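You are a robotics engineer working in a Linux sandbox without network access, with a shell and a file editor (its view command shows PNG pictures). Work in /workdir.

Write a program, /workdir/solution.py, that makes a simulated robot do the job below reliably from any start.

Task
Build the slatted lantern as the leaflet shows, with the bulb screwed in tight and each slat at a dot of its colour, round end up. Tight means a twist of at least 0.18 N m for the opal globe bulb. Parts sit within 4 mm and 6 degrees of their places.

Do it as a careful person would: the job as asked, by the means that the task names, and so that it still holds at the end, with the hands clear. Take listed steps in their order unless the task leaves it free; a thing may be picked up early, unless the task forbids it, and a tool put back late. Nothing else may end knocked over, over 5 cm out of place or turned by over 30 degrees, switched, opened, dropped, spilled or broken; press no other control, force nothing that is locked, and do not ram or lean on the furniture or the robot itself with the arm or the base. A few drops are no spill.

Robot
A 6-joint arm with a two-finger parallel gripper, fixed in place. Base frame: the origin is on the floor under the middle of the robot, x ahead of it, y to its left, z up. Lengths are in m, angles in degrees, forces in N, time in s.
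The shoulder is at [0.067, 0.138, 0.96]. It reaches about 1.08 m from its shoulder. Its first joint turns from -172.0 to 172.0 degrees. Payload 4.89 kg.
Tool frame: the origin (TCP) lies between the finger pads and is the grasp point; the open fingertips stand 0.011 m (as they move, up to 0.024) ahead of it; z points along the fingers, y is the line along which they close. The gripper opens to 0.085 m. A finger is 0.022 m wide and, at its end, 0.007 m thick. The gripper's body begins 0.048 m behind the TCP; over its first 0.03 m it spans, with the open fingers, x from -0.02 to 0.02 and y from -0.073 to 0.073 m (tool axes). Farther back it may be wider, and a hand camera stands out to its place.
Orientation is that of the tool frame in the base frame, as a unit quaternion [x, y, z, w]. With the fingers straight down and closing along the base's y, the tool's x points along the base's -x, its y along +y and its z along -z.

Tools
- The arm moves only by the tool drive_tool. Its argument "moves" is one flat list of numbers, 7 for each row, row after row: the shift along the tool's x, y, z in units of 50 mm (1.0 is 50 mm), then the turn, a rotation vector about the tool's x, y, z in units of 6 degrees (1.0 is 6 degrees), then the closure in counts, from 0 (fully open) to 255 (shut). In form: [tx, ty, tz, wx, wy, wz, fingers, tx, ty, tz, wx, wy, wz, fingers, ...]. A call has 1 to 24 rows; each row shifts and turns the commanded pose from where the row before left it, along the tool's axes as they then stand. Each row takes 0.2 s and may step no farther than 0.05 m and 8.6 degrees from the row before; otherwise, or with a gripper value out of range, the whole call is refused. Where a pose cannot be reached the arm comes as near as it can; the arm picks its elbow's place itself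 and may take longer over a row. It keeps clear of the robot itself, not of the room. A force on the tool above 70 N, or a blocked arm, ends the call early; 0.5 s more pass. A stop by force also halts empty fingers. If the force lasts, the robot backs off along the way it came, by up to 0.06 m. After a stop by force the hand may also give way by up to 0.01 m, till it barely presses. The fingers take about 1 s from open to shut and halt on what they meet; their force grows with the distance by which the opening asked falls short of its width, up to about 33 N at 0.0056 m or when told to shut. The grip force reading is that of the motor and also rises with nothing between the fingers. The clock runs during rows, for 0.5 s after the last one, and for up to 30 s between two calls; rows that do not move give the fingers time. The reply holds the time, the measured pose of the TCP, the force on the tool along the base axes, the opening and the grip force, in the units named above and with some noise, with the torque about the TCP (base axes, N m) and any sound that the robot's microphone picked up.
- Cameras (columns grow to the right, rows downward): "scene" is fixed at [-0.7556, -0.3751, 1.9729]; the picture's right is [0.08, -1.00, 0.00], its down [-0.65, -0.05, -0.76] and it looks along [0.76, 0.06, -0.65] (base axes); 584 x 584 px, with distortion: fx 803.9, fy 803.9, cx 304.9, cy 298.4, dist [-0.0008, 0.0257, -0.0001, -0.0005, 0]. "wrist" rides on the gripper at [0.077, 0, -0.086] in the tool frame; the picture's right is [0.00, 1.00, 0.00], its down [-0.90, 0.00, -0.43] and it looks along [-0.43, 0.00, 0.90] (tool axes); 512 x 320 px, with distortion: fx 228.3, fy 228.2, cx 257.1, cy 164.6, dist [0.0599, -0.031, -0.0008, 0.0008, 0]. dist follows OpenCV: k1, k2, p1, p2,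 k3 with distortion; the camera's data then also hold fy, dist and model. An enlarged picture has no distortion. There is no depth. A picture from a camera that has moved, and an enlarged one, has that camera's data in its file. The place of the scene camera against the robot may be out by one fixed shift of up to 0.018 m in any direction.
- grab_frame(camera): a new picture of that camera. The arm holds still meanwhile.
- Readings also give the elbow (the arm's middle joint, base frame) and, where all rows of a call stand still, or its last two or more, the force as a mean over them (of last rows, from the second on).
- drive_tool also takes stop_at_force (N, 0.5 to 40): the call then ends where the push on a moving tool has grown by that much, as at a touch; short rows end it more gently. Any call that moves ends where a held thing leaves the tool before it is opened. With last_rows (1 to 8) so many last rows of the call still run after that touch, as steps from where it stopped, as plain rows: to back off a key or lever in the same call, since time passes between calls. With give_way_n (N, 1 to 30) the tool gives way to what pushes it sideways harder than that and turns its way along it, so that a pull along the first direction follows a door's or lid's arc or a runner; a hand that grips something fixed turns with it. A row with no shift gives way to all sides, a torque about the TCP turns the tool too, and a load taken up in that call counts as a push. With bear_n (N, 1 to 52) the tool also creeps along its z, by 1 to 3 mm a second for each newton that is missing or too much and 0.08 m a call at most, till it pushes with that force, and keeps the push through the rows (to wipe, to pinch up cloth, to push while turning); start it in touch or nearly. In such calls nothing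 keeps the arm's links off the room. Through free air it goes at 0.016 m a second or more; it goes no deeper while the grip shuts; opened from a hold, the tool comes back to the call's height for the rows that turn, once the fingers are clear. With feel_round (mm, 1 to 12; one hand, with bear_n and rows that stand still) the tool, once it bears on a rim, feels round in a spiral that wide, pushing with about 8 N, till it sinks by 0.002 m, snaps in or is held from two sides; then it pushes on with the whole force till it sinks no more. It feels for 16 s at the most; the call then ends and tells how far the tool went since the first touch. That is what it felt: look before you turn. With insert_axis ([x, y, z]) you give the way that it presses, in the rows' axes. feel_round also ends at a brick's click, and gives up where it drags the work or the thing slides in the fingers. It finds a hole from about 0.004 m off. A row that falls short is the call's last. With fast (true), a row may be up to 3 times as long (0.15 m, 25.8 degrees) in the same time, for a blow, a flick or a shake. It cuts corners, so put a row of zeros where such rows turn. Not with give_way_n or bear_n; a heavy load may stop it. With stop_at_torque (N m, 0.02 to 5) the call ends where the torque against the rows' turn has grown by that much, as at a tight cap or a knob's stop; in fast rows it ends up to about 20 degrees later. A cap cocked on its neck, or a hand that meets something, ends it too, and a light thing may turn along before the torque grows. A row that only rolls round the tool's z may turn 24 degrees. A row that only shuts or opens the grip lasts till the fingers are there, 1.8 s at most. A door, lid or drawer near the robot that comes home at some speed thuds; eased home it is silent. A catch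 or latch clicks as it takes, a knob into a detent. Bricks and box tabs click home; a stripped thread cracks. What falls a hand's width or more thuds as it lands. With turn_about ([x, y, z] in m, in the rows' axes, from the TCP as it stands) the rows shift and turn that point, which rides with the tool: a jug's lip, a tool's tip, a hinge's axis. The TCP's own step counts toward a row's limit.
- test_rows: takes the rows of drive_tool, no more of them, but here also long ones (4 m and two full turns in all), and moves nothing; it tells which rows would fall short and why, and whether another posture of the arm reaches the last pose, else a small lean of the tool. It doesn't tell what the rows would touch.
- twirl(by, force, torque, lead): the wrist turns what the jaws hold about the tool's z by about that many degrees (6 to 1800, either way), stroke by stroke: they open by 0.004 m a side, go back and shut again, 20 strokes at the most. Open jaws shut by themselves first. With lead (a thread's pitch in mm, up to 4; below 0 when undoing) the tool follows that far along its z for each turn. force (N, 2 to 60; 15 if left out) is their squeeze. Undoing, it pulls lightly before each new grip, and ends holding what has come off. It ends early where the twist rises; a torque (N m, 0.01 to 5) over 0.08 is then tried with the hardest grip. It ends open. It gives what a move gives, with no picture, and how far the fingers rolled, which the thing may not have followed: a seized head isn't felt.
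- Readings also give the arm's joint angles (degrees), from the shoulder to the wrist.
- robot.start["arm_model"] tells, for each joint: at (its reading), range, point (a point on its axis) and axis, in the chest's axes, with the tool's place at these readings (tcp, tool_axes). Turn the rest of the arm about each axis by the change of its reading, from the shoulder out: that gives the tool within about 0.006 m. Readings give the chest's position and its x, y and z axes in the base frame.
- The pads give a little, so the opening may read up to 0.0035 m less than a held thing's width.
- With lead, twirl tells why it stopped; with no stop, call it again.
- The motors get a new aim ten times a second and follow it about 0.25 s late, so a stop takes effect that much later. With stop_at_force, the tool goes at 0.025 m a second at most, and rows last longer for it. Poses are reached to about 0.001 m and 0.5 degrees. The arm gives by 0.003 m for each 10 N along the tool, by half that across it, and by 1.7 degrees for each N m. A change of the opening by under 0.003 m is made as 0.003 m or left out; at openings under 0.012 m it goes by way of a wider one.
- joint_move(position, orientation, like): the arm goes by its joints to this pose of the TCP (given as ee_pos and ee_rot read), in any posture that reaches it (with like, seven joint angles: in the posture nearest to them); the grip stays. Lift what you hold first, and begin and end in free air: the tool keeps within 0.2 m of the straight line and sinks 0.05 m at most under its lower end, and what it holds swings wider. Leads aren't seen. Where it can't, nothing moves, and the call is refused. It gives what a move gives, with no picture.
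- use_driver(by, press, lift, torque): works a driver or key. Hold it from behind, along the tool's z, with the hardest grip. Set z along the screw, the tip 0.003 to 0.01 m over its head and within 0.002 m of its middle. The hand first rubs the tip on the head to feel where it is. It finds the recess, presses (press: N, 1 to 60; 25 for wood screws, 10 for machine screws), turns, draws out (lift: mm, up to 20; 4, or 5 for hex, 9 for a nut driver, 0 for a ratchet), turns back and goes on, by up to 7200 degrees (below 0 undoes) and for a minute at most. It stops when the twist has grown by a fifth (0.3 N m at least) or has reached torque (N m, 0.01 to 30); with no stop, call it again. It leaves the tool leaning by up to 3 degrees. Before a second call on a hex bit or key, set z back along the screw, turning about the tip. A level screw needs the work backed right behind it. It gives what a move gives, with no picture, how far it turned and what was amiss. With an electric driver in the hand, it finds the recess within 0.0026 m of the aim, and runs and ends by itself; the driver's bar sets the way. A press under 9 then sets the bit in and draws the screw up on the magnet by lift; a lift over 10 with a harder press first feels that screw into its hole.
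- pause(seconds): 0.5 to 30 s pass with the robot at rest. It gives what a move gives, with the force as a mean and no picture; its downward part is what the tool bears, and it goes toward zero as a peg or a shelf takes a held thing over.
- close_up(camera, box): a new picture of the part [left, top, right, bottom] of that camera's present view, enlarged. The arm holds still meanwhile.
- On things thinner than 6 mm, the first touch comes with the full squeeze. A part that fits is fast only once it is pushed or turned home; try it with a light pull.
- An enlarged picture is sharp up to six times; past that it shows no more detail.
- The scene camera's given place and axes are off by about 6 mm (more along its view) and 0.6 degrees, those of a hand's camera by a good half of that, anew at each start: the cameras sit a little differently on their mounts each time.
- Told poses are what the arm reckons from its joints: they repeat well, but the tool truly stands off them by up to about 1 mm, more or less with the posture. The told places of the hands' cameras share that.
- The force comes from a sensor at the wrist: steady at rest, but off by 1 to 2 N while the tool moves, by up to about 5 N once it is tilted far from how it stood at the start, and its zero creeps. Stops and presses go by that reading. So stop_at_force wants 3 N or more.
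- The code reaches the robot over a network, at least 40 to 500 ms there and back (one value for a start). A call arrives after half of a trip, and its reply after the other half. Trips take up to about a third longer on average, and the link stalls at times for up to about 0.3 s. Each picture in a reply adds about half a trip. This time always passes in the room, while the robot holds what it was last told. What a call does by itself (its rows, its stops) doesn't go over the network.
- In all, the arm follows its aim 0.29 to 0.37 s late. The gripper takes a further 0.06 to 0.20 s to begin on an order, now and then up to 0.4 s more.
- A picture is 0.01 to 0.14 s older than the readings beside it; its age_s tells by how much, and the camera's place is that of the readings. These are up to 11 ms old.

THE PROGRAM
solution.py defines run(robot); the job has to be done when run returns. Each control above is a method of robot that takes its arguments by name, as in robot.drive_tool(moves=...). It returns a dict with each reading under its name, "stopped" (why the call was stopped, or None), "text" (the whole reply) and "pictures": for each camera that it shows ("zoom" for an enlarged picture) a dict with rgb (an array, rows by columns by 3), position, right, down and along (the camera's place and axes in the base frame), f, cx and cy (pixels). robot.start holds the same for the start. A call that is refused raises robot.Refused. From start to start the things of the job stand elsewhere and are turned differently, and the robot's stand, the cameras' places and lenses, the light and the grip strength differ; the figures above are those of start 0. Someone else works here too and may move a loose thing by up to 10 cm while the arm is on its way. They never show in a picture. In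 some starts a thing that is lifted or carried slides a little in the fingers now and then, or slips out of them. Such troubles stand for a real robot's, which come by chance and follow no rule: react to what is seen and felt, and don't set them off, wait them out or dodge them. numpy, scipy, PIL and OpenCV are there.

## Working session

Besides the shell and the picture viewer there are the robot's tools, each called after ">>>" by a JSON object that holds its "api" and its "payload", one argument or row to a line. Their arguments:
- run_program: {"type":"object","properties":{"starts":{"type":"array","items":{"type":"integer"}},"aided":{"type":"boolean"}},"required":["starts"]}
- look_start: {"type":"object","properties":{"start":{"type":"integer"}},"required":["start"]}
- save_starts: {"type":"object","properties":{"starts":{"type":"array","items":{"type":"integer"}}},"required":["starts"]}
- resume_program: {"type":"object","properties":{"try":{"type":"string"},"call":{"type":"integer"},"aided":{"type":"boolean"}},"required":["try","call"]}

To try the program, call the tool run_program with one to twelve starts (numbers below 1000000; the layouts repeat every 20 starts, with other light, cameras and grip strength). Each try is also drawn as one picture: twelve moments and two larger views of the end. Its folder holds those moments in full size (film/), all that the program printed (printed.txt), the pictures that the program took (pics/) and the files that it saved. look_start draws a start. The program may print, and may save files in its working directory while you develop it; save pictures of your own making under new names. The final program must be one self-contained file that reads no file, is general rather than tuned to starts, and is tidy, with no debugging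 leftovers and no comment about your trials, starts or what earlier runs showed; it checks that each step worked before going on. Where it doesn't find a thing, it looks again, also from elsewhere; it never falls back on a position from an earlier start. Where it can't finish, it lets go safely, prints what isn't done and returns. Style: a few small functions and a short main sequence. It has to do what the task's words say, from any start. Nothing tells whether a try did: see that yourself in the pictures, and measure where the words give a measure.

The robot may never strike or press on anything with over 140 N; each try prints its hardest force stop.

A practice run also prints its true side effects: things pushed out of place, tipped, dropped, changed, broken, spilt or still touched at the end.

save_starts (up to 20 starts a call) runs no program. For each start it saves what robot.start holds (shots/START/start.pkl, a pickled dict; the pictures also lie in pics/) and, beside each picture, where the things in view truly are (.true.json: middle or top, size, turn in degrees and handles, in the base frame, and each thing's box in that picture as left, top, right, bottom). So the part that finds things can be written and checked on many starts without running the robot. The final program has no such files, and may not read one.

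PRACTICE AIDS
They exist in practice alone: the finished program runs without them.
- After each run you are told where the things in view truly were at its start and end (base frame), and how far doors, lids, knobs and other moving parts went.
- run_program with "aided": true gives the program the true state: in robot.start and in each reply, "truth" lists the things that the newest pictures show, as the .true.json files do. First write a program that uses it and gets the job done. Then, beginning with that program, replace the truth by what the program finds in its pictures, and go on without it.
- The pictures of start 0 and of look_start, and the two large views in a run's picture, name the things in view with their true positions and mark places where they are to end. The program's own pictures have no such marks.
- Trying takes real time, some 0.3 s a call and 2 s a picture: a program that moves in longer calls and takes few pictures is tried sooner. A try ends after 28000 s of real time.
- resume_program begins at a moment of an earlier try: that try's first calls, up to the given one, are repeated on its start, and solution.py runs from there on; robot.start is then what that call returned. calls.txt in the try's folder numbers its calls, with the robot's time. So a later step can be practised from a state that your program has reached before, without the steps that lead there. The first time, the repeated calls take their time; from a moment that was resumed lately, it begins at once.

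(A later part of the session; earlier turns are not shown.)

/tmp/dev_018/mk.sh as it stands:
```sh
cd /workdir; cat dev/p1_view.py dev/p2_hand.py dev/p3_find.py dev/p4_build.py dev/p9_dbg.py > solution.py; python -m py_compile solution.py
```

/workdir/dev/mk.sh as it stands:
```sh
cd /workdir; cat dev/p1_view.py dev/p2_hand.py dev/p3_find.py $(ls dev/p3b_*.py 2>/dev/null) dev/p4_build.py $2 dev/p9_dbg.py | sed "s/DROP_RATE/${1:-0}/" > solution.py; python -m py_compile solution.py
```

```bash
cd /workdir; cat dev/p4_build.py dev/p9_dbg.py dev/tl.py dev/pics.py
```

```text
# ---------------------------------------------------------------- bulb, tube and lid

def pick_round(hand, foot, part):
    """Finds a round part, grips it and lifts it; returns where it stood."""
    rim = locate_round(survey(hand, foot), foot, part)
    hand.travel(rim + 0.07 * UP, downward(foot.facing), foot.board + 0.22)
    rim = measure_round(hand, part, rim)
    if rim is None:
        raise Trouble(f"the {part.name} is not where it was seen")
    hand.opening = min(part.width + 0.025, OPEN)
    hand.go(hand.aim * UP + rim * (1 - UP))
    if hand.feel(rim + part.grip * UP, 5, step=0.005):
        raise Trouble(f"the fingers met something on the way to the {part.name}")
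    if abs(hand.grip(part.squeeze) - part.width) > 0.003:
        raise Trouble(f"the {part.name} is not between the fingers")
    dbg("gripped", hand=hand, name=part.name)
    hand.go(hand.aim + 0.04 * UP, step=0.01, rest=0)
    return rim


def set_round(hand, foot, part, short=0.0):
    """Carries the held part over the foot and lowers it till it rests."""
    seat = foot.point(height=part.fitted + part.grip + short)
    hand.travel(seat + 0.04 * UP, downward(foot.facing), foot.board + 0.27 + 0.03 * (part is TUBE) - 0.03 * (part is BULB))
    dbg("hover", hand=hand, name=part.name)
    hand.look(hand.place - part.grip * UP, 1.8)
    touched = hand.feel(seat - 0.005 * UP, 10 if part is BULB else 5) or hand.force[2] > 3
    dbg("set", touched, (hand.place - seat) * 1e3, hand=hand, name=part.name)
    if not touched or abs(hand.place[2] - seat[2]) > 0.004 + 0.02 * (part is TUBE):
        raise Trouble(f"the {part.name} did not go into its seat")


def fit_bulb(hand, foot):
    stand = pick_round(hand, foot, BULB)
    set_round(hand, foot, BULB, THREAD_DEPTH)
    for _ in range(3):
        reading = hand.robot.twirl(by=900, force=15, torque=BULB_TWIST, lead=THREAD_PITCH)
        hand.take_reading(reading, "twirled")
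        dbg("twirl", reading["fingers rolled"], hand.place * 1e3)
        if "torque asked" in (reading["stopped"] or ""):
            break
    hand.opening = 0.06
    hand.grip(0.06)
    hand.go(hand.at_height(foot.board + 0.16), turn=None)
    hand.go(foot.point(height=0.16), turn=downward(foot.facing))
    measure_round(hand, BULB, foot.point(height=BULB.fitted), 0.01)
    look_inside(hand, foot)
    adjust(hand, foot, [sight_dots(hand, foot, 2.4, 0.01)], False)
    dbg("foot", foot.centre * 1e3, np.degrees(foot.angle))
    return stand


def fit_loose(hand, foot, part):
    stand = pick_round(hand, foot, part)
    set_round(hand, foot, part)
    hand.grip(min(part.width + 0.025, OPEN))
    hand.go(hand.aim + 0.07 * UP, rest=3)
    measure_round(hand, part, foot.point(height=part.fitted), 0.01)
    return stand


# ---------------------------------------------------------------- taking up a fallen slat

Grip = namedtuple("Grip", "place turn opening merit")


def room(clutter, ground, grip):
    """The least gap round the hand at a grip and on its last 4 cm there. The fingertips may touch the ground."""
    wide = HAND_Y + HAND_SPREAD * grip.opening
    corners = np.vstack([np.stack([x * HAND_X, y * wide, HAND_Z], 1)[:-1] for x in (-1, 1) for y in (-1, 1)])
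    gaps = [grip.place[2] + min(grip.turn.apply(corners)[:, 2].min(), grip.turn.apply(LENS)[2] - 0.025) - ground]
    for back in (0.0, 0.02, 0.04):
        local = (clutter - grip.place) @ grip.turn.as_matrix() + back * UP
        x, y, z = local.T
        gaps.append(np.max([abs(x) - np.interp(z, HAND_Z, HAND_X), abs(y) - np.interp(z, HAND_Z, wide), z - FINGERTIP], 0).min())
        gaps.append(np.linalg.norm(local - LENS + 0.01 * LENS_AXES[2], axis=1).min() - 0.022)
    return min(gaps)


def handy(place, turn, steepest):
    """Whether the wrist stays within its range and the forearm high at this pose."""
    outward = heading(np.arctan2(place[1], place[0]))
    yaw = (turn * downward(0).inv()).as_euler("ZYX")[0]
    way = turn.apply(UP)
    return heading(yaw) @ outward > -0.6 and -way[2] > np.cos(np.radians(steepest if way @ outward < 0.15 else 40))


def ranked(clutter, ground, grips):
    """The grips that have room, the best first."""
    rated = [(room(clutter, ground, grip), grip) for grip in grips]
    rated.sort(key=lambda pair: -min(pair[0], 0.01) - pair[1].merit)
    dbg("ranked", len(rated), np.array([gap for gap, _ in rated[:5]]) * 1e3)
    return [grip for gap, grip in rated if gap > 0.001]


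def face_grips(middle, turn):
    """Ways to take a slat by its faces from beyond its round end."""
    for overlap in (0.02, 0.03):
        place = middle + turn.apply(UP) * (SLAT_L / 2 - overlap + FINGERTIP)
        for side in "xy":
            grip = Grip(place, turn * Rotation.from_euler(side, np.pi), 0.012, overlap / 10)
            if handy(place, grip.turn, 68):
                yield grip


def edge_grips(middle, turn, ground):
    """Ways to take a slat by its edges from over its upper face."""
    for along in np.arange(-0.055, 0.061, 0.005):
        point = middle + along * turn.apply(UP)
        height = point[2] - ground
        for slant in (90, 75, 60, 45, 30) if height > 0.02 and along > -0.02 else (90,):
            for depth in (min(0.006, height), min(0.001, height)) + (-0.004,) * (slant < 70):
                for side in (-1, 1):
                    held = turn * Rotation.from_euler("XZ", [180 - slant, 90 * side], degrees=True)
                    place = point + held.apply(UP) * (depth - FINGERTIP)
                    if handy(place, held, 42):
                        yield Grip(place, held, SLAT_W + 0.008, depth / 2 - abs(along + 0.01) / 30)


def rests(stock, grip, middle, turn):
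    """Poses of the hand that leave the slat of this grip propped on the lid's knob, its round end free."""
    slope = np.arcsin(KNOB_TOP / 0.1)
    away = np.arctan2(*(stock.lid - stock.foot.centre)[1::-1])
    clutter, ground = stock.clutter(), stock.foot.board
    for swing in np.radians(np.arange(-90, 91, 10)):
        propped = Rotation.from_euler("ZX", [away + swing - np.pi / 2, slope - np.pi / 2]) * Rotation.from_euler("z", np.pi)
        centre = stock.lid + KNOB_TOP * UP - KNOB_R * heading(away + swing) + propped.apply([0, 0.002, SLAT_L / 2 - 0.1])
        change = propped * turn.inv()
        rest = Grip(centre + change.apply(grip.place - middle), change * grip.turn, grip.opening, -abs(swing) / 300)
        lower_half = centre + propped.apply(np.outer(np.linspace(-SLAT_L / 2, 0, 15), UP))
        free = np.linalg.norm((clutter[:, None] - lower_half)[..., :2][clutter[:, 2] > ground + LID.ready + 0.004], axis=-1).min() > 0.014 \
            if handy(rest.place, rest.turn, 42) else False
        if free and any(room(clutter, ground, after) > 0.002 for after in face_grips(centre, propped)):
            yield rest


def approach(hand, foot, grip):
    """Comes down on a grip and feels along the last of the way."""
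    before = grip.place - 0.04 * grip.turn.apply(UP)
    hand.travel(before + 0.03 * UP, grip.turn, max(foot.board + 0.24, hand.aim[2]))
    if hand.feel(before, 5, step=0.005):
        raise Trouble("the hand met something on its way down")


def take(hand, foot, grip, width, beyond=0.0):
    """Closes the fingers on a slat at this grip and lifts it over all else."""
    hand.opening = grip.opening
    approach(hand, foot, grip)
    hand.feel(grip.place - 0.008 * grip.turn.apply(UP), 4, step=0.005)
    hand.feel(grip.place + beyond * grip.turn.apply(UP), 3, step=0.001)
    dbg("at grip", grip.turn.inv().apply(hand.place - grip.place) * 1e3, hand.force)
    if np.linalg.norm(hand.place - grip.place) > 0.006 or abs(hand.grip(0.0) - width) > width / 10 + 0.001:
        raise Trouble("the fallen slat is not between the fingers")
    dbg("taken", hand=hand, name="slat")
    taken = grip._replace(place=hand.place, turn=hand.turn)
    hand.go(hand.aim + 0.02 * UP, step=0.005, rest=0)
    hand.go(hand.aim + 0.165 * UP, step=0.03)
    return taken


def prop_up(hand, foot, stock, middle, turn):
    """Takes a slat by its edges and lays it on the lid's knob; returns its pose there."""
    ground = min(foot.board, middle[2] - SLAT_L / 2 * abs(turn.apply(UP)[2]) + 0.002)
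    clutter = stock.clutter()
    for grip in ranked(clutter, ground, edge_grips(middle, turn, ground))[:20]:
        rest = next(iter(ranked(clutter, foot.board, rests(stock, grip, middle, turn))), None)
        if rest and hand.reaches(grip.place, turn=grip.turn):
            break
    else:
        raise Trouble("there is no room to take up the fallen slat")
    dbg("edge grip", turn.inv().apply(grip.place - middle) * 1e3, "tilt", np.degrees(np.arccos(-grip.turn.apply(UP)[2])), "rest", rest.merit * 300)
    taken = take(hand, foot, grip, SLAT_W, 0.003)
    rest = rest._replace(place=rest.place + rest.turn.apply(grip.turn.inv().apply(taken.place - grip.place)))
    dbg("carry")
    approach(hand, foot, rest)
    hand.feel(rest.place, 3)
    dbg("laid", (hand.place - rest.place) * 1e3, hand.force, hand=hand, name="slat")
    hand.grip(grip.opening)
    hand.go(hand.aim - 0.04 * rest.turn.apply(UP), step=0.01, rest=0)
    hand.go(hand.at_height(foot.board + 0.22), rest=0)
    change = rest.turn * taken.turn.inv()
    return rest.place + change.apply(middle - taken.place), change * turn


def rescue_slat(hand, foot, stock, colour):
    """Takes up a fallen slat so that it hangs from the fingers by its round end; returns how far it reaches."""
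    pose = find_fallen(hand, foot, stock, colour)
    for _ in range(3):
        for grip in ranked(stock.clutter(), foot.board, face_grips(*pose)):
            if hand.reaches(grip.place, turn=grip.turn):
                taken = take(hand, foot, grip, SLAT_T)
                yaw = (taken.turn * downward(0).inv()).as_euler("ZYX")[0]
                hand.go(hand.aim, turn=downward(yaw))
                return np.linalg.norm(pose[0] - taken.place) + SLAT_L / 2
        pose = measure_fallen(hand, foot, stock, colour, *prop_up(hand, foot, stock, *pose))
        if pose is None:
            break
    raise Trouble(f"the fallen {colour} slat could not be taken up")


# ---------------------------------------------------------------- slats

def draw_slat(hand, foot, stock, colour, slot):
    """Draws the nearest slat of this colour out of its holder; returns how far it reaches from the TCP."""
    hand.opening = 0.0135
    stock.slats[colour].sort(key=lambda top: -np.linalg.norm(top - foot.slot(slot)))
    found = measure_slat(hand, foot, colour, stock.slats[colour].pop())
    if found is None:
        raise Trouble(f"the {colour} slat is not where it was seen")
    top, yaw = found
    hand.go(top + 0.032 * UP, turn=downward(yaw))
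    if hand.feel(hand.at_height(foot.board + SLAT_REACH), 5, step=0.005):
        raise Trouble("the fingers met something on the way to the slat")
    if not 0.001 < hand.grip(0.0) < 0.003:
        raise Trouble("the slat is not between the fingers")
    dbg("gripped", hand=hand, name="slat")
    hand.go(hand.aim + TIP_HEIGHT * UP, step=0.0125)
    return SLAT_REACH


def aim_tip(hand, foot, slot, tip):
    """Steers the slat's lower end over the slot, going by the slot's own dot."""
    outward = heading(foot.angle_of(slot))
    steps = np.array([[x, y, 0] for x in range(-12, 13) for y in range(-12, 13)]) / 1e3
    for _ in range(4):
        view = hand.look(foot.slot(slot, DOT_RING), 6)
        dot, radius, misfit = fit_circle(view, foot.slot(slot, DOT_RING), DOT_R, 0.0022)
        left = (dot - (DOT_RING - SLOT_RING) * outward - hand.place - hand.turn.apply(tip)) * (1 - UP)
        dbg("aim", (dot - foot.slot(slot, DOT_RING))[:2] * 1e3, radius * 1e3, misfit * 1e3, left @ outward * 1e3, np.cross(outward, left)[2] * 1e3)
        if misfit > 0.0002 or abs(radius - DOT_R) > 0.0004:
            raise Trouble("the slot's dot is not to be seen")
        if abs(left @ outward) < 0.0006 and np.linalg.norm(left) < 0.0009:
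            return
        rest = left - steps
        hand.go(hand.aim + steps[(np.linalg.norm(rest, axis=1) + np.abs(rest @ outward)).argmin()], rest=4)


def insert_slat(hand, foot, stock, slot, reach):
    """Carries the held slat low round the others, brings it in from outside the ring and lowers it into the slot."""
    turn = downward(nearest_turn(foot.angle_of(slot) + np.pi / 2, foot.facing, np.pi))
    outside = foot.slot(slot, 0.078) * (1 - UP)
    reach = see_reach(hand, reach)
    start = hand.at_height(max(hand.aim[2], foot.board + TIP_HEIGHT + reach))
    dbg("carry")
    hand.go(start, *stock.free_path(start, outside), step=0.025, rest=0)
    hand.go(hand.aim, turn=turn, rest=3)
    dbg("held", hand=hand, name="slat")
    reach = see_reach(hand, reach)
    for _ in range(4):
        height = foot.board + TIP_HEIGHT + reach
        hand.go(hand.at_height(height), outside + height * UP, turn=turn, step=0.02, rest=3)
        tip = see_tip(hand, reach)
        hand.go((foot.slot(slot) - turn.apply(tip)) * (1 - UP) + height * UP, step=0.015, rest=0)
        if not hand.feel(hand.at_height(foot.centre[2] + reach + 0.005), 5, step=0.005):
            aim_tip(hand, foot, slot, tip)
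            hand.feel(hand.at_height(foot.centre[2] + reach - 0.014), 6)
        depth = foot.centre[2] + reach - hand.place[2]
        dbg("inserted", depth * 1e3, hand.force, hand=hand, name="slat")
        if depth > 0.011:
            hand.grip(0.0085)
            hand.go(hand.at_height(foot.board + 0.2), step=0.02, rest=0)
            return
        reach -= depth
    raise Trouble("the slat does not go into its slot")


def let_go(hand, foot):
    """Lowers what the fingers hold till it touches, opens them and draws the hand up."""
    if 0.001 < hand.width and hand.opening < hand.width - 0.001:
        hand.feel(hand.at_height(foot.board + 0.02), 4, step=0.005)
    hand.grip(min(hand.width + 0.012, OPEN))
    hand.move(hand.at_height(max(hand.aim[2], foot.board + 0.24)), step=0.02)


def fit_slats(hand, foot, stands):
    """Fills the slots colour by colour. A fallen slat is taken up first; if that fails, it waits for the others."""
    stock = Stock(hand, foot, stands)
    failures = dict.fromkeys(COLOURS, 0)
    for _ in range(30):
        due = [colour for colour in COLOURS if stock.empty(colour) and (stock.slats[colour] or failures[colour] < 3)]
        if not due:
            break
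        colour = due[0]
        slot = stock.empty(colour)[0]
        fallen = len(stock.slats[colour]) < len(stock.empty(colour)) and failures[colour] < 3
        dbg("SLOT", slot, colour, "RESCUE" * fallen)
        try:
            reach = rescue_slat(hand, foot, stock, colour) if fallen else draw_slat(hand, foot, stock, colour, slot)
            insert_slat(hand, foot, stock, slot, reach)
        except Trouble as trouble:
            print("trying again:", trouble)
            dbg("LOST", hand=hand, name="slat")
            let_go(hand, foot)
        before, stock.filled = stock.filled, standing_slots(hand, foot)
        if stock.filled.sum() != before.sum() + 1:
            failures[colour] += fallen
            stock.review(hand)
        elif not fallen:
            failures = {colour: min(count, 2) for colour, count in failures.items()}
    if not stock.filled.all():
        raise Trouble(f"{12 - stock.filled.sum()} of the slats are not in their slots")


def run(robot):
    hand = Hand(robot)
    try:
        foot = find_foot(hand)
        dbg("foot", foot.centre * 1e3, np.degrees(foot.angle), np.degrees(foot.facing), hand.mount[:3] * 1e3, np.degrees(hand.mount[3:]))
        stands = [fit_bulb(hand, foot), fit_loose(hand, foot, TUBE)]
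        fit_slats(hand, foot, stands)
        fit_loose(hand, foot, LID)
    except Trouble as trouble:
        print("not done:", trouble)
        dbg("end", hand=hand, name="")
        hand.look()


import pickle
_LOG, _OUT, _N = [], [], [0]
def _fmt(x):
    if isinstance(x, np.ndarray): return '[' + ' '.join(f'{v:.2f}' for v in x.ravel()) + ']'
    if isinstance(x, (float, np.floating)): return f'{x:.2f}'
    return str(x)
_ARM, _RNG = [False], np.random.default_rng()
DROP = DROP_RATE
def dbg(*a, hand=None, name=None):
    if a[0] == 'carry':
        _ARM[0] = _RNG.random() < DROP
    s = f'#{len(_LOG)} ' + ' '.join(map(_fmt, a))
    if hand is not None:
        s += f' | w {hand.width * 1e3:.1f} p {_fmt(hand.place * 1e3)}'
        if 'truth' in hand.robot.raw.start or hand.robot.aided:
            r = hand.robot.grab_frame(camera='wrist')
            T = [t for t in r.get('truth', []) if name in t['name'] and 'centre' in t]
            if T:
                t = min(T, key=lambda t: np.linalg.norm(t['centre'] - hand.place - hand.turn.apply([0, 0, 0.05])))
                s += f" TRUE {t['name']} inhand {_fmt(hand.turn.inv().apply(t['centre'] - hand.place) * 1e3)} tilt {t.get('tilt')} yaw {t.get('yaw')}"
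    _OUT.append(s)
class _Rec:
    def __init__(s, r): s.raw = r; s.start = r.start; s.Refused = r.Refused; s.aided = 'truth' in r.start; s.truth = []
    def __getattr__(s, n):
        def call(**k):
            drop = n == 'drive_tool' and _ARM[0]
            if drop:
                _ARM[0] = False
                m = np.array(k['moves']).reshape(-1, 7); row = _RNG.integers(0, max(1, len(m) - 1))
                m = m[:row + 3]; m[row:, 6] = np.maximum(m[row:, 6] - 40, 0); k['moves'] = [float(x) for x in m.ravel()]
            r = getattr(s.raw, n)(**k)
            if drop:
                r = dict(r, stopped=f'TEST drop row {row}: the held thing left the tool', gripper_width=0.0)
            q = dict(r); s.truth = r.get('truth') or s.truth
            q['pictures'] = {c: dict(p, rgb=cv2.imencode('.png', p['rgb'])[1]) for c, p in r.get('pictures', {}).items()}
            _LOG.append((n, k, q))
            if r.get('stopped'): _OUT.append(f'#{len(_LOG)} STOP {r["stopped"][:50]}')
            for key in r:
                if 'sound' in key or 'heard' in key: _OUT.append(f'#{len(_LOG)} {key} {r[key]}')
            return r
        return call
_run = run
_print = print
def print(*a):
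    _print(*a); _OUT.append(f'#{len(_LOG)} PRINT ' + ' '.join(map(str, a)))
def run(robot):
    try:
        _run(_Rec(robot))
    finally:
        pickle.dump((robot.start, _LOG), open('log.pkl', 'wb'))
        open('dbg.txt', 'w').write('\n'.join(_OUT) + '\n')
import sys,pickle,json,time,glob
sys.path.insert(0,'/workdir/dev')
import numpy as np
np.set_printoptions(precision=2,suppress=True,linewidth=200)
def load(*parts):
    g={}
    exec(''.join(open(f'/workdir/dev/{p}.py').read() for p in parts),g); return g
U=np.array([1,-1,0])/2**.5; V=np.array([1,1,0])/2**.5
SL={'red':[(40,172),(-40,-130),(-40,130),(40,-172)],'plain':[(-40,-172),(-40,-214),(40,-214),(-40,172)],'blue':[(40,130),(40,214),(40,-130),(-40,214)]}
import cv2
def log(run):
    st,L=pickle.load(open(glob.glob(f'/workdir/runs/{run}*/log.pkl')[0],'rb'))
    for n,k,r in L:
        for p in r['pictures'].values(): p['rgb']=cv2.imdecode(p['rgb'],1)
    return st,L
def pic(L,i):
    """picture of call number i (1-based)"""
    return next(iter(L[i-1][2]['pictures'].values()))
def show(ims,cols=3,sc=1):
    from PIL import Image
    import os
    fs=[]
    for k,im in enumerate(ims):
        Image.fromarray(np.clip(im,0,255).astype(np.uint8)).save(f'/tmp/_{k}.png'); fs.append(f'/tmp/_{k}.png')
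    os.system(f'python /workdir/dev/mont.py {cols} {sc} '+' '.join(fs))
def sub(f,a,b,n=1):
    s=open(f'/workdir/dev/{f}.py').read(); assert a in s,(f,a); open(f'/workdir/dev/{f}.py','w').write(s.replace(a,b) if n==0 else s.replace(a,b,n))
import re
def setup(run,g):
    st,L=log(run); txt=open(glob.glob(f'/workdir/runs/{run}*/dbg.txt')[0]).read()
    n=[float(x) for x in re.findall(r'-?\d+\.\d+',[l for l in txt.split('\n') if ' foot [' in l][0])]
    foot=g['Foot'](np.array(n[:3])/1e3,np.radians(n[3])); foot.facing=np.radians(n[4]); mount=np.r_[np.array(n[5:8])/1e3,np.radians(n[8:11])]
    i=[k for k,(m,a,r) in enumerate(L) if m=='grab_frame' and a['camera']=='wrist'][0]+1
    grey=np.median(g['View'](pic(L,i)).tints()[:200],(0,1))
    return L,txt,foot,lambda j:g['View'](pic(L,j),mount,grey)
from tl import *
# usage: pics.py run cols scale calls...
st,L=log(sys.argv[1]); ims=[]; got=[]
for a in sys.argv[4:]:
    lo,hi=(a.split('-')+[a])[:2] if '-' in a else (a,a)
    for i in range(int(lo),min(int(hi),len(L))+1):
        if L[i-1][2]['pictures'] and L[i-1][0] in('grab_frame','close_up'):
            im=pic(L,i)['rgb'].copy(); cv2.putText(im,str(i),(4,18),0,.6,(0,255,0),2); ims.append(im); got.append(i)
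show(ims,int(sys.argv[2]),float(sys.argv[3])); print(got)
```

```bash
cd /workdir; sh dev/mk.sh 0.25
```

```text
(no output)
```

>>> {"api": "run_program", "payload": {
  "starts": [0,2,3],
  "aided": true
}}

```text
start 0: the program ran to its end; ended at 1620 s after 824 calls; force stops 0; side effects: none; picture: runs/021_start0/film.png
truly, at the start (base frame, m): diffuser tube middle [0.236, -0.491, 0.809], turned -135.0 degrees; red slat middle [0.651, -0.224, 0.834], turned -45.0 degrees; plain slat middle [0.352, -0.411, 0.834], turned -45.0 degrees; blue slat middle [0.622, -0.254, 0.834], turned -45.0 degrees; red slat middle [0.381, -0.381, 0.834], turned -45.0 degrees; plain slat middle [0.322, -0.44, 0.834], turned -45.0 degrees; blue slat middle [0.681, -0.194, 0.834], turned -45.0 degrees; red slat middle [0.565, -0.197, 0.834], turned -45.0 degrees; plain slat middle [0.378, -0.497, 0.834], turned -45.0 degrees; blue slat middle [0.438, -0.437, 0.834], turned -45.0 degrees; red slat middle [0.408, -0.467, 0.834], turned -45.0 degrees; plain slat middle [0.595, -0.167, 0.834], turned -45.0 degrees; blue slat middle [0.625, -0.138, 0.834], turned -45.0 degrees; lantern lid middle [0.344, -0.588, 0.782], turned -135.0 degrees; opal globe bulb middle [0.713, -0.099, 0.791], turned -135.0 degrees
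truly, at the end (base frame, m): diffuser tube middle [0.519, -0.336, 0.835], turned -136.0 degrees; red slat middle [0.549, -0.365, 0.84], turned -134.0 degrees; plain slat middle [0.398, -0.255, 0.76], turned -144.0 degrees; blue slat middle [0.56, -0.324, 0.84], turned -75.0 degrees; red slat middle [0.489, -0.306, 0.84], turned -134.0 degrees; plain slat middle [0.411, -0.226, 0.762], turned -98.0 degrees; blue slat middle [0.479, -0.347, 0.84], turned -73.0 degrees; red slat middle [0.548, -0.305, 0.84], turned -45.0 degrees; plain slat middle [0.482, -0.304, 0.86], turned -103.0 degrees; blue slat middle [0.508, -0.297, 0.84], turned 16.0 degrees; red slat middle [0.49, -0.366, 0.84], turned -44.0 degrees; plain slat middle [0.529, -0.295, 0.84], turned -14.0 degrees; blue slat middle [0.531, -0.376, 0.84], turned 16.0 degrees; lantern lid middle [0.344, -0.588, 0.782], turned -135.0 degrees; opal globe bulb middle [0.52, -0.335, 0.835], turned 48.0 degrees; lantern foot middle [0.519, -0.336, 0.791], turned -134.0 degrees
trying again: the slat does not go into its slot
trying again: the hand did not arrive (stopped in row 5: the held thing left the tool; the commanded pose is now the measured one)
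trying again: there is no room to take up the fallen slat
trying again: there is no room to take up the fallen slat
trying again: the slat does not go into its slot
trying again: the fallen slat is not between the fingers
trying again: the slot's dot is not to be seen
trying again: a plain slat is nowhere to be seen
trying again: the fallen slat is not between the fingers
trying again: the fallen slat is not between the fingers
not done: 3 of the slats are not in their slots

start 2: the program ran to its end; ended at 1740 s after 1309 calls; force stops 0; side effects: none; picture: runs/021_start2/film.png
truly, at the start (base frame, m): diffuser tube middle [0.272, -0.455, 0.809], turned -135.0 degrees; red slat middle [0.687, -0.188, 0.834], turned -45.0 degrees; plain slat middle [0.387, -0.375, 0.834], turned -45.0 degrees; blue slat middle [0.657, -0.218, 0.834], turned -45.0 degrees; red slat middle [0.417, -0.345, 0.834], turned -45.0 degrees; plain slat middle [0.357, -0.405, 0.834], turned -45.0 degrees; blue slat middle [0.717, -0.159, 0.834], turned -45.0 degrees; red slat middle [0.601, -0.162, 0.834], turned -45.0 degrees; plain slat middle [0.414, -0.461, 0.834], turned -45.0 degrees; blue slat middle [0.473, -0.402, 0.834], turned -45.0 degrees; red slat middle [0.444, -0.432, 0.834], turned -45.0 degrees; plain slat middle [0.63, -0.132, 0.834], turned -45.0 degrees; blue slat middle [0.66, -0.102, 0.834], turned -45.0 degrees; lantern lid middle [0.379, -0.553, 0.782], turned -135.0 degrees; opal globe bulb middle [0.748, -0.063, 0.791], turned -135.0 degrees; lantern foot middle [0.554, -0.3, 0.791], turned -135.0 degrees
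truly, at the end (base frame, m): diffuser tube middle [0.554, -0.299, 0.835], turned -135.0 degrees; red slat middle [0.567, -0.484, 0.76], turned 21.0 degrees; plain slat middle [0.514, -0.29, 0.84], turned -103.0 degrees; blue slat middle [0.595, -0.288, 0.84], turned -74.0 degrees; red slat middle [0.527, -0.207, 0.76], turned -62.0 degrees; plain slat middle [0.603, -0.38, 0.764], turned -81.0 degrees; blue slat middle [0.514, -0.311, 0.84], turned -74.0 degrees; red slat middle [0.583, -0.269, 0.84], turned -43.0 degrees; plain slat middle [0.533, -0.326, 0.859], turned -28.0 degrees; blue slat middle [0.542, -0.259, 0.84], turned 17.0 degrees; red slat middle [0.524, -0.271, 0.84], turned -134.0 degrees; plain slat middle [0.565, -0.259, 0.84], turned -13.0 degrees; blue slat middle [0.661, -0.101, 0.834], turned -45.0 degrees; lantern lid middle [0.379, -0.553, 0.782], turned -135.0 degrees; opal globe bulb middle [0.555, -0.299, 0.835], turned 51.0 degrees; lantern foot middle [0.554, -0.3, 0.791], turned -134.0 degrees
trying again: the hand did not arrive (TEST drop row 1: the held thing left the tool)
trying again: the hand did not arrive (TEST drop row 5: the held thing left the tool)
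trying again: there is no room to take up the fallen slat
trying again: there is no room to take up the fallen slat
trying again: there is no room to take up the fallen slat
trying again: there is no room to take up the fallen slat
trying again: the hand did not arrive (TEST drop row 12: the held thing left the tool)
trying again: there is no room to take up the fallen slat
trying again: there is no room to take up the fallen slat
trying again: there is no room to take up the fallen slat
trying again: the slat does not go into its slot
trying again: a plain slat is nowhere to be seen
trying again: a plain slat is nowhere to be seen
trying again: the hand did not arrive (TEST drop row 2: the held thing left the tool)
trying again: there is no room to take up the fallen slat
trying again: there is no room to take up the fallen slat
trying again: there is no room to take up the fallen slat
trying again: the slat does not go into its slot
trying again: there is no room to take up the fallen slat
trying again: the slat does not go into its slot
trying again: the hand did not arrive (TEST drop row 1: the held thing left the tool)
solution.py:587: UserWarning: Optimal rotation is not uniquely or poorly defined for the given sets of vectors.
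  yield foot.point() + (corner + middles[best] * step) @ axes, Rotation.align_vectors([ways[best] @ axes, UP], [UP, [0, 1, 0]], [1e3, 1])[0]
trying again: there is no room to take up the fallen slat
trying again: there is no room to take up the fallen slat
not done: 5 of the slats are not in their slots

start 3: the program ran to its end; ended at 1327 s after 869 calls; force stops 0; side effects: none; picture: runs/021_start3/film.png
truly, at the start (base frame, m): diffuser tube middle [0.378, -0.42, 0.809], turned -135.0 degrees; red slat middle [0.793, -0.153, 0.834], turned -45.0 degrees; plain slat middle [0.493, -0.34, 0.834], turned -45.0 degrees; blue slat middle [0.763, -0.183, 0.834], turned -45.0 degrees; red slat middle [0.523, -0.31, 0.834], turned -45.0 degrees; plain slat middle [0.463, -0.37, 0.834], turned -45.0 degrees; blue slat middle [0.823, -0.123, 0.834], turned -45.0 degrees; red slat middle [0.707, -0.126, 0.834], turned -45.0 degrees; plain slat middle [0.52, -0.426, 0.834], turned -45.0 degrees; blue slat middle [0.579, -0.367, 0.834], turned -45.0 degrees; red slat middle [0.55, -0.396, 0.834], turned -45.0 degrees; plain slat middle [0.736, -0.097, 0.834], turned -45.0 degrees; blue slat middle [0.766, -0.067, 0.834], turned -45.0 degrees; lantern lid middle [0.485, -0.518, 0.782], turned -135.0 degrees; opal globe bulb middle [0.855, -0.028, 0.791], turned -135.0 degrees
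truly, at the end (base frame, m): diffuser tube middle [0.66, -0.265, 0.835], turned -135.0 degrees; red slat middle [0.691, -0.294, 0.84], turned -134.0 degrees; plain slat middle [0.67, -0.224, 0.84], turned -14.0 degrees; blue slat middle [0.701, -0.253, 0.84], turned -74.0 degrees; red slat middle [0.631, -0.237, 0.84], turned -134.0 degrees; plain slat middle [0.543, -0.292, 0.777], turned -39.0 degrees; blue slat middle [0.749, -0.181, 0.784], turned -45.0 degrees; red slat middle [0.69, -0.234, 0.84], turned -44.0 degrees; plain slat middle [0.534, -0.215, 0.763], turned -105.0 degrees; blue slat middle [0.56, -0.498, 0.76], turned -129.0 degrees; red slat middle [0.631, -0.295, 0.84], turned -44.0 degrees; plain slat middle [0.597, -0.156, 0.76], turned 149.0 degrees; blue slat middle [0.631, -0.231, 0.86], turned 19.0 degrees; lantern lid middle [0.485, -0.518, 0.782], turned -135.0 degrees; opal globe bulb middle [0.661, -0.264, 0.835], turned 50.0 degrees; lantern foot middle [0.66, -0.265, 0.791], turned -134.0 degrees
trying again: the hand did not arrive (TEST drop row 4: the held thing left the tool)
trying again: the fallen slat is not between the fingers
trying again: the fallen slat is not between the fingers
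trying again: the fallen slat is not between the fingers
trying again: the fallen slat is not between the fingers
trying again: the hand did not arrive (TEST drop row 2: the held thing left the tool)
trying again: the slat does not go into its slot
trying again: the fallen slat is not between the fingers
trying again: the hand did not arrive (TEST drop row 2: the held thing left the tool)
trying again: the hand did not arrive (TEST drop row 4: the held thing left the tool)
trying again: the hand did not arrive (out of reach)
trying again: the hand did not arrive (out of reach)
trying again: the slat does not go into its slot
trying again: the hand did not arrive (TEST drop row 2: the held thing left the tool)
not done: 6 of the slats are not in their slots
```

```bash
cd /workdir; grep -v -E ' (aim|tip|fit|round|streak) ' runs/021_start0/dbg.txt | cut -c1-260 | sed -n 1,140p
```

```text
#18 foot [519.79 -336.30 786.13] 14.92 -45.08 [-2.53 1.33 2.22] [0.55 -0.05 0.01]
#36 gripped | w 33.6 p [715.50 -98.80 811.10] TRUE opal globe bulb inhand [1.61 -0.44 20.10] tilt 2 yaw -135.0
#40 hover | w 33.6 p [520.20 -335.50 898.60] TRUE opal globe bulb inhand [1.18 -0.44 19.60] tilt 2 yaw -135.0
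#43 STOP stopped in row 24: the force on the tool changed b
#43 set True [-0.49 -0.70 0.07] | w 33.6 p [519.30 -337.00 858.20] TRUE opal globe bulb inhand [0.94 0.45 19.20] tilt 0 yaw -135.0
#45 STOP the twist at the wrist rose to the torque asked fo
#45 twirl 521.00 [519.00 -335.40 855.50]
#51 foot [519.60 -336.29 785.99] 16.47
#69 gripped | w 56.3 p [237.20 -493.20 849.20] TRUE diffuser tube inhand [2.30 0.66 40.21] tilt 0 yaw -135.0
#73 hover | w 56.3 p [519.10 -337.20 915.30] TRUE diffuser tube inhand [2.90 -0.06 40.31] tilt 0 yaw -135.0
#76 STOP stopped in row 23: the force on the tool changed b
#76 set True [0.40 -1.01 0.41] | w 56.3 p [520.00 -337.30 875.40] TRUE diffuser tube inhand [3.01 0.13 40.40] tilt 0 yaw -135.0
#92 stock {'red': 4, 'plain': 4, 'blue': 4}
#92 SLOT 1 red 
#96 slat red [565.91 -198.48 908.23] -45.06 0.00 0.84
#99 gripped | w 2.0 p [565.20 -197.80 897.50] TRUE red slat inhand [0.28 -0.26 63.50] tilt 0 yaw -45.0
#102 carry
#104 held | w 2.0 p [573.30 -279.90 947.40] TRUE red slat inhand [0.20 -0.16 63.40] tilt 0 yaw -43.0
#114 inserted 14.09 [0.10 -0.80 0.50] | w 2.0 p [547.90 -305.20 911.90] TRUE red slat inhand [0.28 0.40 63.90] tilt 0 yaw -43.0
#119 standing [0.00 1.00 0.00 0.00 0.00 0.00 0.00 0.01 0.00 0.00 0.00 0.00]
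#119 SLOT 4 red 
#123 slat red [382.23 -382.16 910.82] -44.59 0.00 0.79
#126 gripped | w 2.0 p [382.40 -382.00 897.40] TRUE red slat inhand [1.86 -0.20 63.40] tilt 0 yaw -44.0
#129 carry
#131 held | w 2.0 p [462.80 -282.10 947.90] TRUE red slat inhand [1.61 -0.16 63.90] tilt 0 yaw -133.0
#141 inserted 14.99 [-0.10 -0.50 0.50] | w 2.0 p [487.40 -307.60 911.00] TRUE red slat inhand [1.51 -0.83 64.00] tilt 0 yaw -133.0
#146 standing [0.00 1.00 0.00 0.00 1.00 0.00 0.00 0.01 0.00 0.00 0.00 0.00]
#146 SLOT 7 red 
#150 slat red [408.56 -468.32 910.62] -44.66 0.00 0.88
#153 gripped | w 2.0 p [408.80 -468.30 897.60] TRUE red slat inhand [1.20 0.35 63.61] tilt 0 yaw -44.0
#156 carry
#158 held | w 2.0 p [465.20 -392.60 947.20] TRUE red slat inhand [0.27 0.27 64.20] tilt 0 yaw -43.0
#168 inserted 14.89 [0.00 -0.50 1.10] | w 2.0 p [490.30 -366.90 911.10] TRUE red slat inhand [0.62 0.26 64.10] tilt 0 yaw -43.0
#173 standing [0.00 1.00 0.00 0.00 1.00 0.01 0.00 1.00 0.01 0.00 0.01 0.00]
#173 SLOT 10 red 
#178 slat red [652.28 -225.17 910.40] -44.95 0.00 0.89
#181 gripped | w 2.0 p [651.90 -225.10 897.30] TRUE red slat inhand [1.39 0.43 63.30] tilt 0 yaw -44.0
#184 carry
#186 held | w 2.0 p [575.90 -390.30 947.80] TRUE red slat inhand [1.07 -0.93 63.80] tilt 0 yaw -133.0
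#194 inserted 14.69 [0.40 -0.80 1.00] | w 2.0 p [549.00 -364.60 911.30] TRUE red slat inhand [0.49 -0.53 63.30] tilt 0 yaw -133.0
#199 standing [0.00 1.00 0.00 0.00 1.00 0.00 0.00 1.00 0.01 0.00 1.00 0.00]
#199 SLOT 2 plain 
#203 slat plain [595.65 -168.68 907.09] -44.38 0.00 0.78
#206 gripped | w 2.0 p [595.40 -168.80 898.20] TRUE plain slat inhand [1.56 -0.40 64.20] tilt 0 yaw -44.0
#209 carry
#211 held | w 2.0 p [537.90 -260.70 947.60] TRUE plain slat inhand [0.91 0.48 64.60] tilt 0 yaw -13.0
#223 inserted 13.69 [-0.50 -0.10 0.40] | w 2.0 p [529.70 -294.80 912.30] TRUE plain slat inhand [0.74 0.63 64.30] tilt 0 yaw -13.0
#228 standing [0.00 1.00 1.00 0.00 1.00 0.01 0.00 1.00 0.01 0.00 1.00 0.00]
#228 SLOT 5 plain 
#232 slat plain [352.21 -411.85 906.55] -44.39 0.00 0.80
#235 gripped | w 2.0 p [352.60 -412.70 898.00] TRUE plain slat inhand [2.21 0.15 64.00] tilt 0 yaw -44.0
#238 carry
#240 held | w 2.0 p [443.70 -318.70 947.70] TRUE plain slat inhand [1.64 0.01 63.70] tilt 0 yaw -103.0
#246 STOP stopped in row 5: the force on the tool changed by
#246 inserted -11.31 [0.00 -0.20 0.90] | w 2.0 p [481.60 -308.80 937.30] TRUE plain slat inhand [1.77 0.07 63.30] tilt 0 yaw -103.0
#253 STOP stopped in row 8: the force on the tool changed by
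#253 inserted 4.30 [-1.10 0.20 1.90] | w 2.0 p [481.40 -308.10 933.00] TRUE plain slat inhand [2.10 0.19 64.00] tilt 0 yaw -103.0
#260 STOP stopped in row 5: the force on the tool changed by
#260 inserted 0.10 [-1.30 0.40 1.30] | w 2.0 p [481.40 -307.20 932.90] TRUE plain slat inhand [2.20 0.17 63.90] tilt 0 yaw -103.0
#269 STOP stopped in row 5: the force on the tool changed by
#269 inserted -0.30 [-0.60 0.10 1.00] | w 2.0 p [481.80 -307.60 933.20] TRUE plain slat inhand [2.50 -0.31 64.20] tilt 0 yaw -103.0
#270 PRINT trying again: the slat does not go into its slot
#270 LOST | w 2.0 p [481.80 -307.60 933.20] TRUE plain slat inhand [2.50 -0.31 64.20] tilt 0 yaw -103.0
#272 STOP stopped in row 2: the force on the tool changed by
#276 standing [0.00 1.00 1.00 0.00 1.00 0.17 0.00 1.00 0.00 0.00 1.00 0.00]
#288 stock {'red': 0, 'plain': 2, 'blue': 4}
#288 SLOT 5 plain RESCUE
#308 fallen plain 0.55 [392.77 -286.46 762.25] tilt 94.05 roll -8.98 true [([0.392, -0.285, 0.763], 94)]
#308 ranked 0 []
#308 ranked 48 [9.09 8.74 9.00 8.39 8.03]
#308 ranked 3 [0.82 -10.64 -21.24]
#308 ranked 3 [-2.15 -13.76 -24.11]
#308 ranked 3 [3.84 -7.53 -18.38]
#309 test_rows {'stopped': None, 'text': 'every row is in reach', 'every row is in reach': '', 'truth': [{'name': 'diffuser tube', 'centre': [0.519, -0.336, 0.835], 'size': [0.056, 0.056, 0.1], 'yaw': -135.0, 'tilt': 0, 'foot_top_z': [0.785, 0.885]}, {'name': 
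#309 edge grip [0.00 22.50 -35.00] tilt 9.86 rest -0.52
#314 STOP stopped in row 12: the force on the tool changed b
#314 at grip [-0.14 0.11 0.52] [-0.20 -0.80 0.80]
#315 taken | w 18.0 p [424.60 -297.50 786.40] TRUE plain slat inhand [36.94 -0.04 21.07] tilt 94 yaw -104.0
#318 carry
#319 STOP stopped in row 5: the held thing left the tool; th
#319 heard thud
#319 PRINT trying again: the hand did not arrive (stopped in row 5: the held thing left the tool; the commanded pose is now the measured one)
#319 LOST | w 0.0 p [425.90 -384.90 998.30] TRUE blue slat inhand [-31.50 -69.91 155.18] tilt 0 yaw -45.0
#324 standing [0.00 1.00 1.00 0.00 1.00 0.02 0.00 1.00 0.02 0.00 1.00 0.00]
#336 stock {'red': 0, 'plain': 2, 'blue': 4}
#336 SLOT 5 plain RESCUE
#356 fallen plain 0.59 [403.62 -260.16 759.88] tilt 89.65 roll 10.55 true [([0.403, -0.259, 0.76], 90)]
#356 ranked 0 []
#356 ranked 48 [4.56 4.59 4.62 3.74 4.65]
#356 ranked 3 [-7.01 -19.71 -31.69]
#356 ranked 3 [-7.01 -20.15 -30.72]
#356 ranked 3 [-7.01 -20.15 -31.93]
#356 ranked 3 [-6.28 -19.91 -30.96]
#356 ranked 3 [-7.01 -20.15 -30.54]
#356 ranked 3 [-7.01 -20.15 -28.23]
#356 ranked 3 [-6.78 -19.92 -30.93]
#356 ranked 3 [-7.01 -20.02 -27.43]
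#356 ranked 3 [-6.80 -20.48 -32.87]
#356 ranked 3 [-6.31 -19.89 -30.24]
#356 ranked 3 [-7.01 -18.56 -24.32]
#356 ranked 3 [-6.81 -20.49 -29.73]
#356 ranked 3 [-7.01 -15.81 -24.32]
#356 ranked 3 [-6.83 -20.51 -29.30]
#356 ranked 3 [-7.01 -15.45 -19.87]
#356 ranked 3 [-6.85 -20.52 -26.57]
#356 ranked 3 [-7.01 -19.48 -30.90]
#356 ranked 3 [-6.34 -12.34 -16.13]
#356 ranked 3 [-6.86 -17.67 -25.19]
#356 ranked 3 [-5.93 -12.34 -14.81]
#356 PRINT trying again: there is no room to take up the fallen slat
#356 LOST | w 85.3 p [466.60 -325.40 968.90] TRUE red slat inhand [-48.61 28.62 119.45] tilt 0 yaw -134.0
#361 standing [0.00 1.00 1.00 0.00 1.00 0.01 0.00 1.00 0.00 0.00 1.00 0.00]
#373 stock {'red': 0, 'plain': 2, 'blue': 4}
#373 SLOT 5 plain RESCUE
#393 fallen plain 0.61 [403.49 -260.23 760.47] tilt 89.70 roll 8.03 true [([0.403, -0.259, 0.76], 90)]
#393 ranked 0 []
#393 ranked 48 [6.31 6.33 6.36 6.38 6.41]
#393 ranked 3 [-8.46 -21.11 -32.17]
#393 ranked 3 [-8.46 -21.11 -31.15]
#393 ranked 3 [-8.46 -21.11 -32.10]
#393 ranked 3 [-8.46 -21.11 -31.82]
#393 ranked 3 [-8.46 -20.91 -28.71]
#393 ranked 3 [-7.38 -20.98 -31.72]
#393 ranked 3 [-8.46 -20.79 -28.71]
#393 ranked 3 [-8.46 -19.96 -25.60]
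#393 ranked 3 [-7.76 -20.99 -31.69]
#393 ranked 3 [-8.46 -16.85 -25.30]
#393 ranked 3 [-8.07 -21.55 -32.83]
#393 ranked 3 [-7.86 -16.85 -20.30]
#393 ranked 3 [-8.08 -21.56 -30.50]
#393 ranked 3 [-7.35 -13.74 -17.41]
#393 ranked 3 [-8.10 -21.57 -30.38]
#393 ranked 3 [-7.35 -12.78 -15.24]
#393 ranked 3 [-8.11 -21.59 -27.34]
#393 ranked 3 [-5.34 -8.15 -14.30]
#393 ranked 3 [-8.12 -18.57 -26.26]
#393 ranked 3 [-4.24 -5.56 -13.80]
#393 PRINT trying again: there is no room to take up the fallen slat
#393 LOST | w 85.3 p [466.60 -324.60 969.20] TRUE red slat inhand [-49.25 28.05 119.52] tilt 0 yaw -134.0
#398 standing [0.00 1.00 1.00 0.00 1.00 0.00 0.00 1.00 0.00 0.00 1.00 0.00]
```

```bash
cd /workdir; awk '{n=substr($1,2)+0; if(n>=232&&n<=272)print}' runs/021_start0/dbg.txt | cut -c1-220; grep -h -B14 'does not go' runs/021_start2/dbg.txt | cut -c1-200 | head -60
```

```text
#232 slat plain [352.21 -411.85 906.55] -44.39 0.00 0.80
#235 gripped | w 2.0 p [352.60 -412.70 898.00] TRUE plain slat inhand [2.21 0.15 64.00] tilt 0 yaw -44.0
#238 tip 140.00 -14.20 1.00 0.39
#238 carry
#240 held | w 2.0 p [443.70 -318.70 947.70] TRUE plain slat inhand [1.64 0.01 63.70] tilt 0 yaw -103.0
#242 tip 140.00 -18.20 2.12 0.38
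#244 tip 140.00 -18.20 2.22 0.38
#246 STOP stopped in row 5: the force on the tool changed by
#246 inserted -11.31 [0.00 -0.20 0.90] | w 2.0 p [481.60 -308.80 937.30] TRUE plain slat inhand [1.77 0.07 63.30] tilt 0 yaw -103.0
#249 tip 151.31 -19.00 1.93 0.37
#252 aim [0.03 -0.32] 3.53 0.02 -0.29 0.65
#253 STOP stopped in row 8: the force on the tool changed by
#253 inserted 4.30 [-1.10 0.20 1.90] | w 2.0 p [481.40 -308.10 933.00] TRUE plain slat inhand [2.10 0.19 64.00] tilt 0 yaw -103.0
#256 tip 147.01 -19.80 1.93 0.37
#259 aim [0.05 -0.50] 3.52 0.02 -0.41 0.72
#260 STOP stopped in row 5: the force on the tool changed by
#260 inserted 0.10 [-1.30 0.40 1.30] | w 2.0 p [481.40 -307.20 932.90] TRUE plain slat inhand [2.20 0.17 63.90] tilt 0 yaw -103.0
#263 tip 146.91 -19.80 1.95 0.37
#266 aim [0.18 -0.40] 3.53 0.01 -0.21 1.08
#268 aim [0.20 -0.36] 3.52 0.02 0.00 0.16
#269 STOP stopped in row 5: the force on the tool changed by
#269 inserted -0.30 [-0.60 0.10 1.00] | w 2.0 p [481.80 -307.60 933.20] TRUE plain slat inhand [2.50 -0.31 64.20] tilt 0 yaw -103.0
#270 PRINT trying again: the slat does not go into its slot
#270 LOST | w 2.0 p [481.80 -307.60 933.20] TRUE plain slat inhand [2.50 -0.31 64.20] tilt 0 yaw -103.0
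#272 STOP stopped in row 2: the force on the tool changed by
#559 inserted 2.07 [0.20 0.10 1.60] | w 1.9 p [527.00 -336.90 923.70] TRUE plain slat inhand [-0.18 -0.34 63.70] tilt 0 yaw -13.0
#562 tip 137.93 -17.60 0.94 0.39
#565 aim [-0.10 0.39] 3.51 0.02 0.66 0.40
#567 aim [-0.19 0.29] 3.51 0.02 -0.43 0.15
#568 STOP stopped in row 6: the force on the tool changed by
#568 inserted 0.10 [-0.20 0.90 1.30] | w 1.9 p [527.20 -337.00 923.60] TRUE plain slat inhand [0.04 -0.28 63.60] tilt 0 yaw -13.0
#571 tip 137.83 -17.40 1.11 0.38
#574 aim [0.04 0.24] 3.52 0.02 -0.28 0.27
#575 STOP stopped in row 6: the force on the tool changed by
#575 inserted -0.10 [0.30 0.50 1.00] | w 1.9 p [527.20 -336.90 923.70] TRUE plain slat inhand [-0.96 -0.15 63.70] tilt 0 yaw -13.0
#578 tip 137.93 -17.80 1.01 0.39
#581 aim [0.15 0.37] 3.51 0.02 0.41 -0.14
#582 STOP stopped in row 6: the force on the tool changed by
#582 inserted 0.10 [0.20 0.50 0.60] | w 1.9 p [527.80 -336.20 923.60] TRUE plain slat inhand [-0.30 0.00 63.60] tilt 0 yaw -13.0
#583 PRINT trying again: the slat does not go into its slot
--
#983 inserted 1.27 [0.00 0.20 1.10] | w 1.9 p [527.40 -336.30 938.10] TRUE plain slat inhand [0.38 -0.79 78.10] tilt 0 yaw -14.0
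#986 tip 152.33 -18.20 0.94 0.35
#989 aim [0.13 0.21] 3.52 0.02 -0.64 0.25
#991 aim [0.17 0.15] 3.52 0.02 0.52 0.36
#992 STOP stopped in row 6: the force on the tool changed by
#992 inserted -0.10 [0.00 0.00 1.40] | w 1.9 p [526.30 -335.40 938.20] TRUE plain slat inhand [0.30 -0.67 78.20] tilt 0 yaw -14.0
#995 tip 152.43 -17.60 0.86 0.34
#998 aim [0.20 0.27] 3.51 0.02 0.25 -0.39
#999 STOP stopped in row 6: the force on the tool changed by
#999 inserted -0.20 [0.90 0.20 1.40] | w 1.9 p [527.50 -335.90 938.40] TRUE plain slat inhand [-0.35 0.00 78.40] tilt 0 yaw -14.0
#1002 tip 152.63 -17.20 0.93 0.35
#1005 aim [0.00 0.07] 3.52 0.02 0.12 -0.86
#1006 STOP stopped in row 6: the force on the tool changed by
#1006 inserted 0.00 [0.30 0.70 1.80] | w 1.9 p [528.30 -336.60 938.40] TRUE plain slat inhand [0.35 -0.48 78.40] tilt 0 yaw -14.0
#1007 PRINT trying again: the slat does not go into its slot
--
#1164 tip 151.83 -18.40 1.20 0.39
#1167 aim [0.11 0.19] 3.51 0.02 1.38 -0.29
#1169 aim [0.02 0.32] 3.51 0.01 -0.83 0.63
#1171 aim [0.11 0.15] 3.52 0.02 0.55 -0.49
#1172 STOP stopped in row 5: the force on the tool changed by
#1172 inserted 0.00 [-0.40 0.30 1.20] | w 1.9 p [527.30 -336.20 937.60] TRUE plain slat inhand [-0.91 -0.92 77.60] tilt 0 yaw -14.0
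#1175 tip 151.83 -19.20 0.97 0.26
#1178 aim [0.10 0.38] 3.51 0.02 0.55 0.61
#1179 STOP stopped in row 6: the force on the tool changed by
#1179 inserted 0.20 [0.00 0.30 1.60] | w 1.9 p [525.40 -335.70 937.40] TRUE plain slat inhand [-0.71 -0.61 77.40] tilt 0 yaw -14.0
#1182 tip 151.63 -17.80 0.80 0.25
#1185 aim [-0.03 0.46] 3.51 0.02 0.09 -0.57
#1186 STOP stopped in row 6: the force on the tool changed by
#1186 inserted -0.20 [-0.10 0.10 1.50] | w 1.9 p [527.80 -336.60 937.60] TRUE plain slat inhand [-0.34 -0.80 77.60] tilt 0 yaw -14.0
#1187 PRINT trying again: the slat does not go into its slot
```

```bash
cd /workdir; /tmp/py dev/pics.py 021_start0 3 0.8 240-256
```

```text
[241, 242, 244, 247, 249, 252, 254, 256]
```

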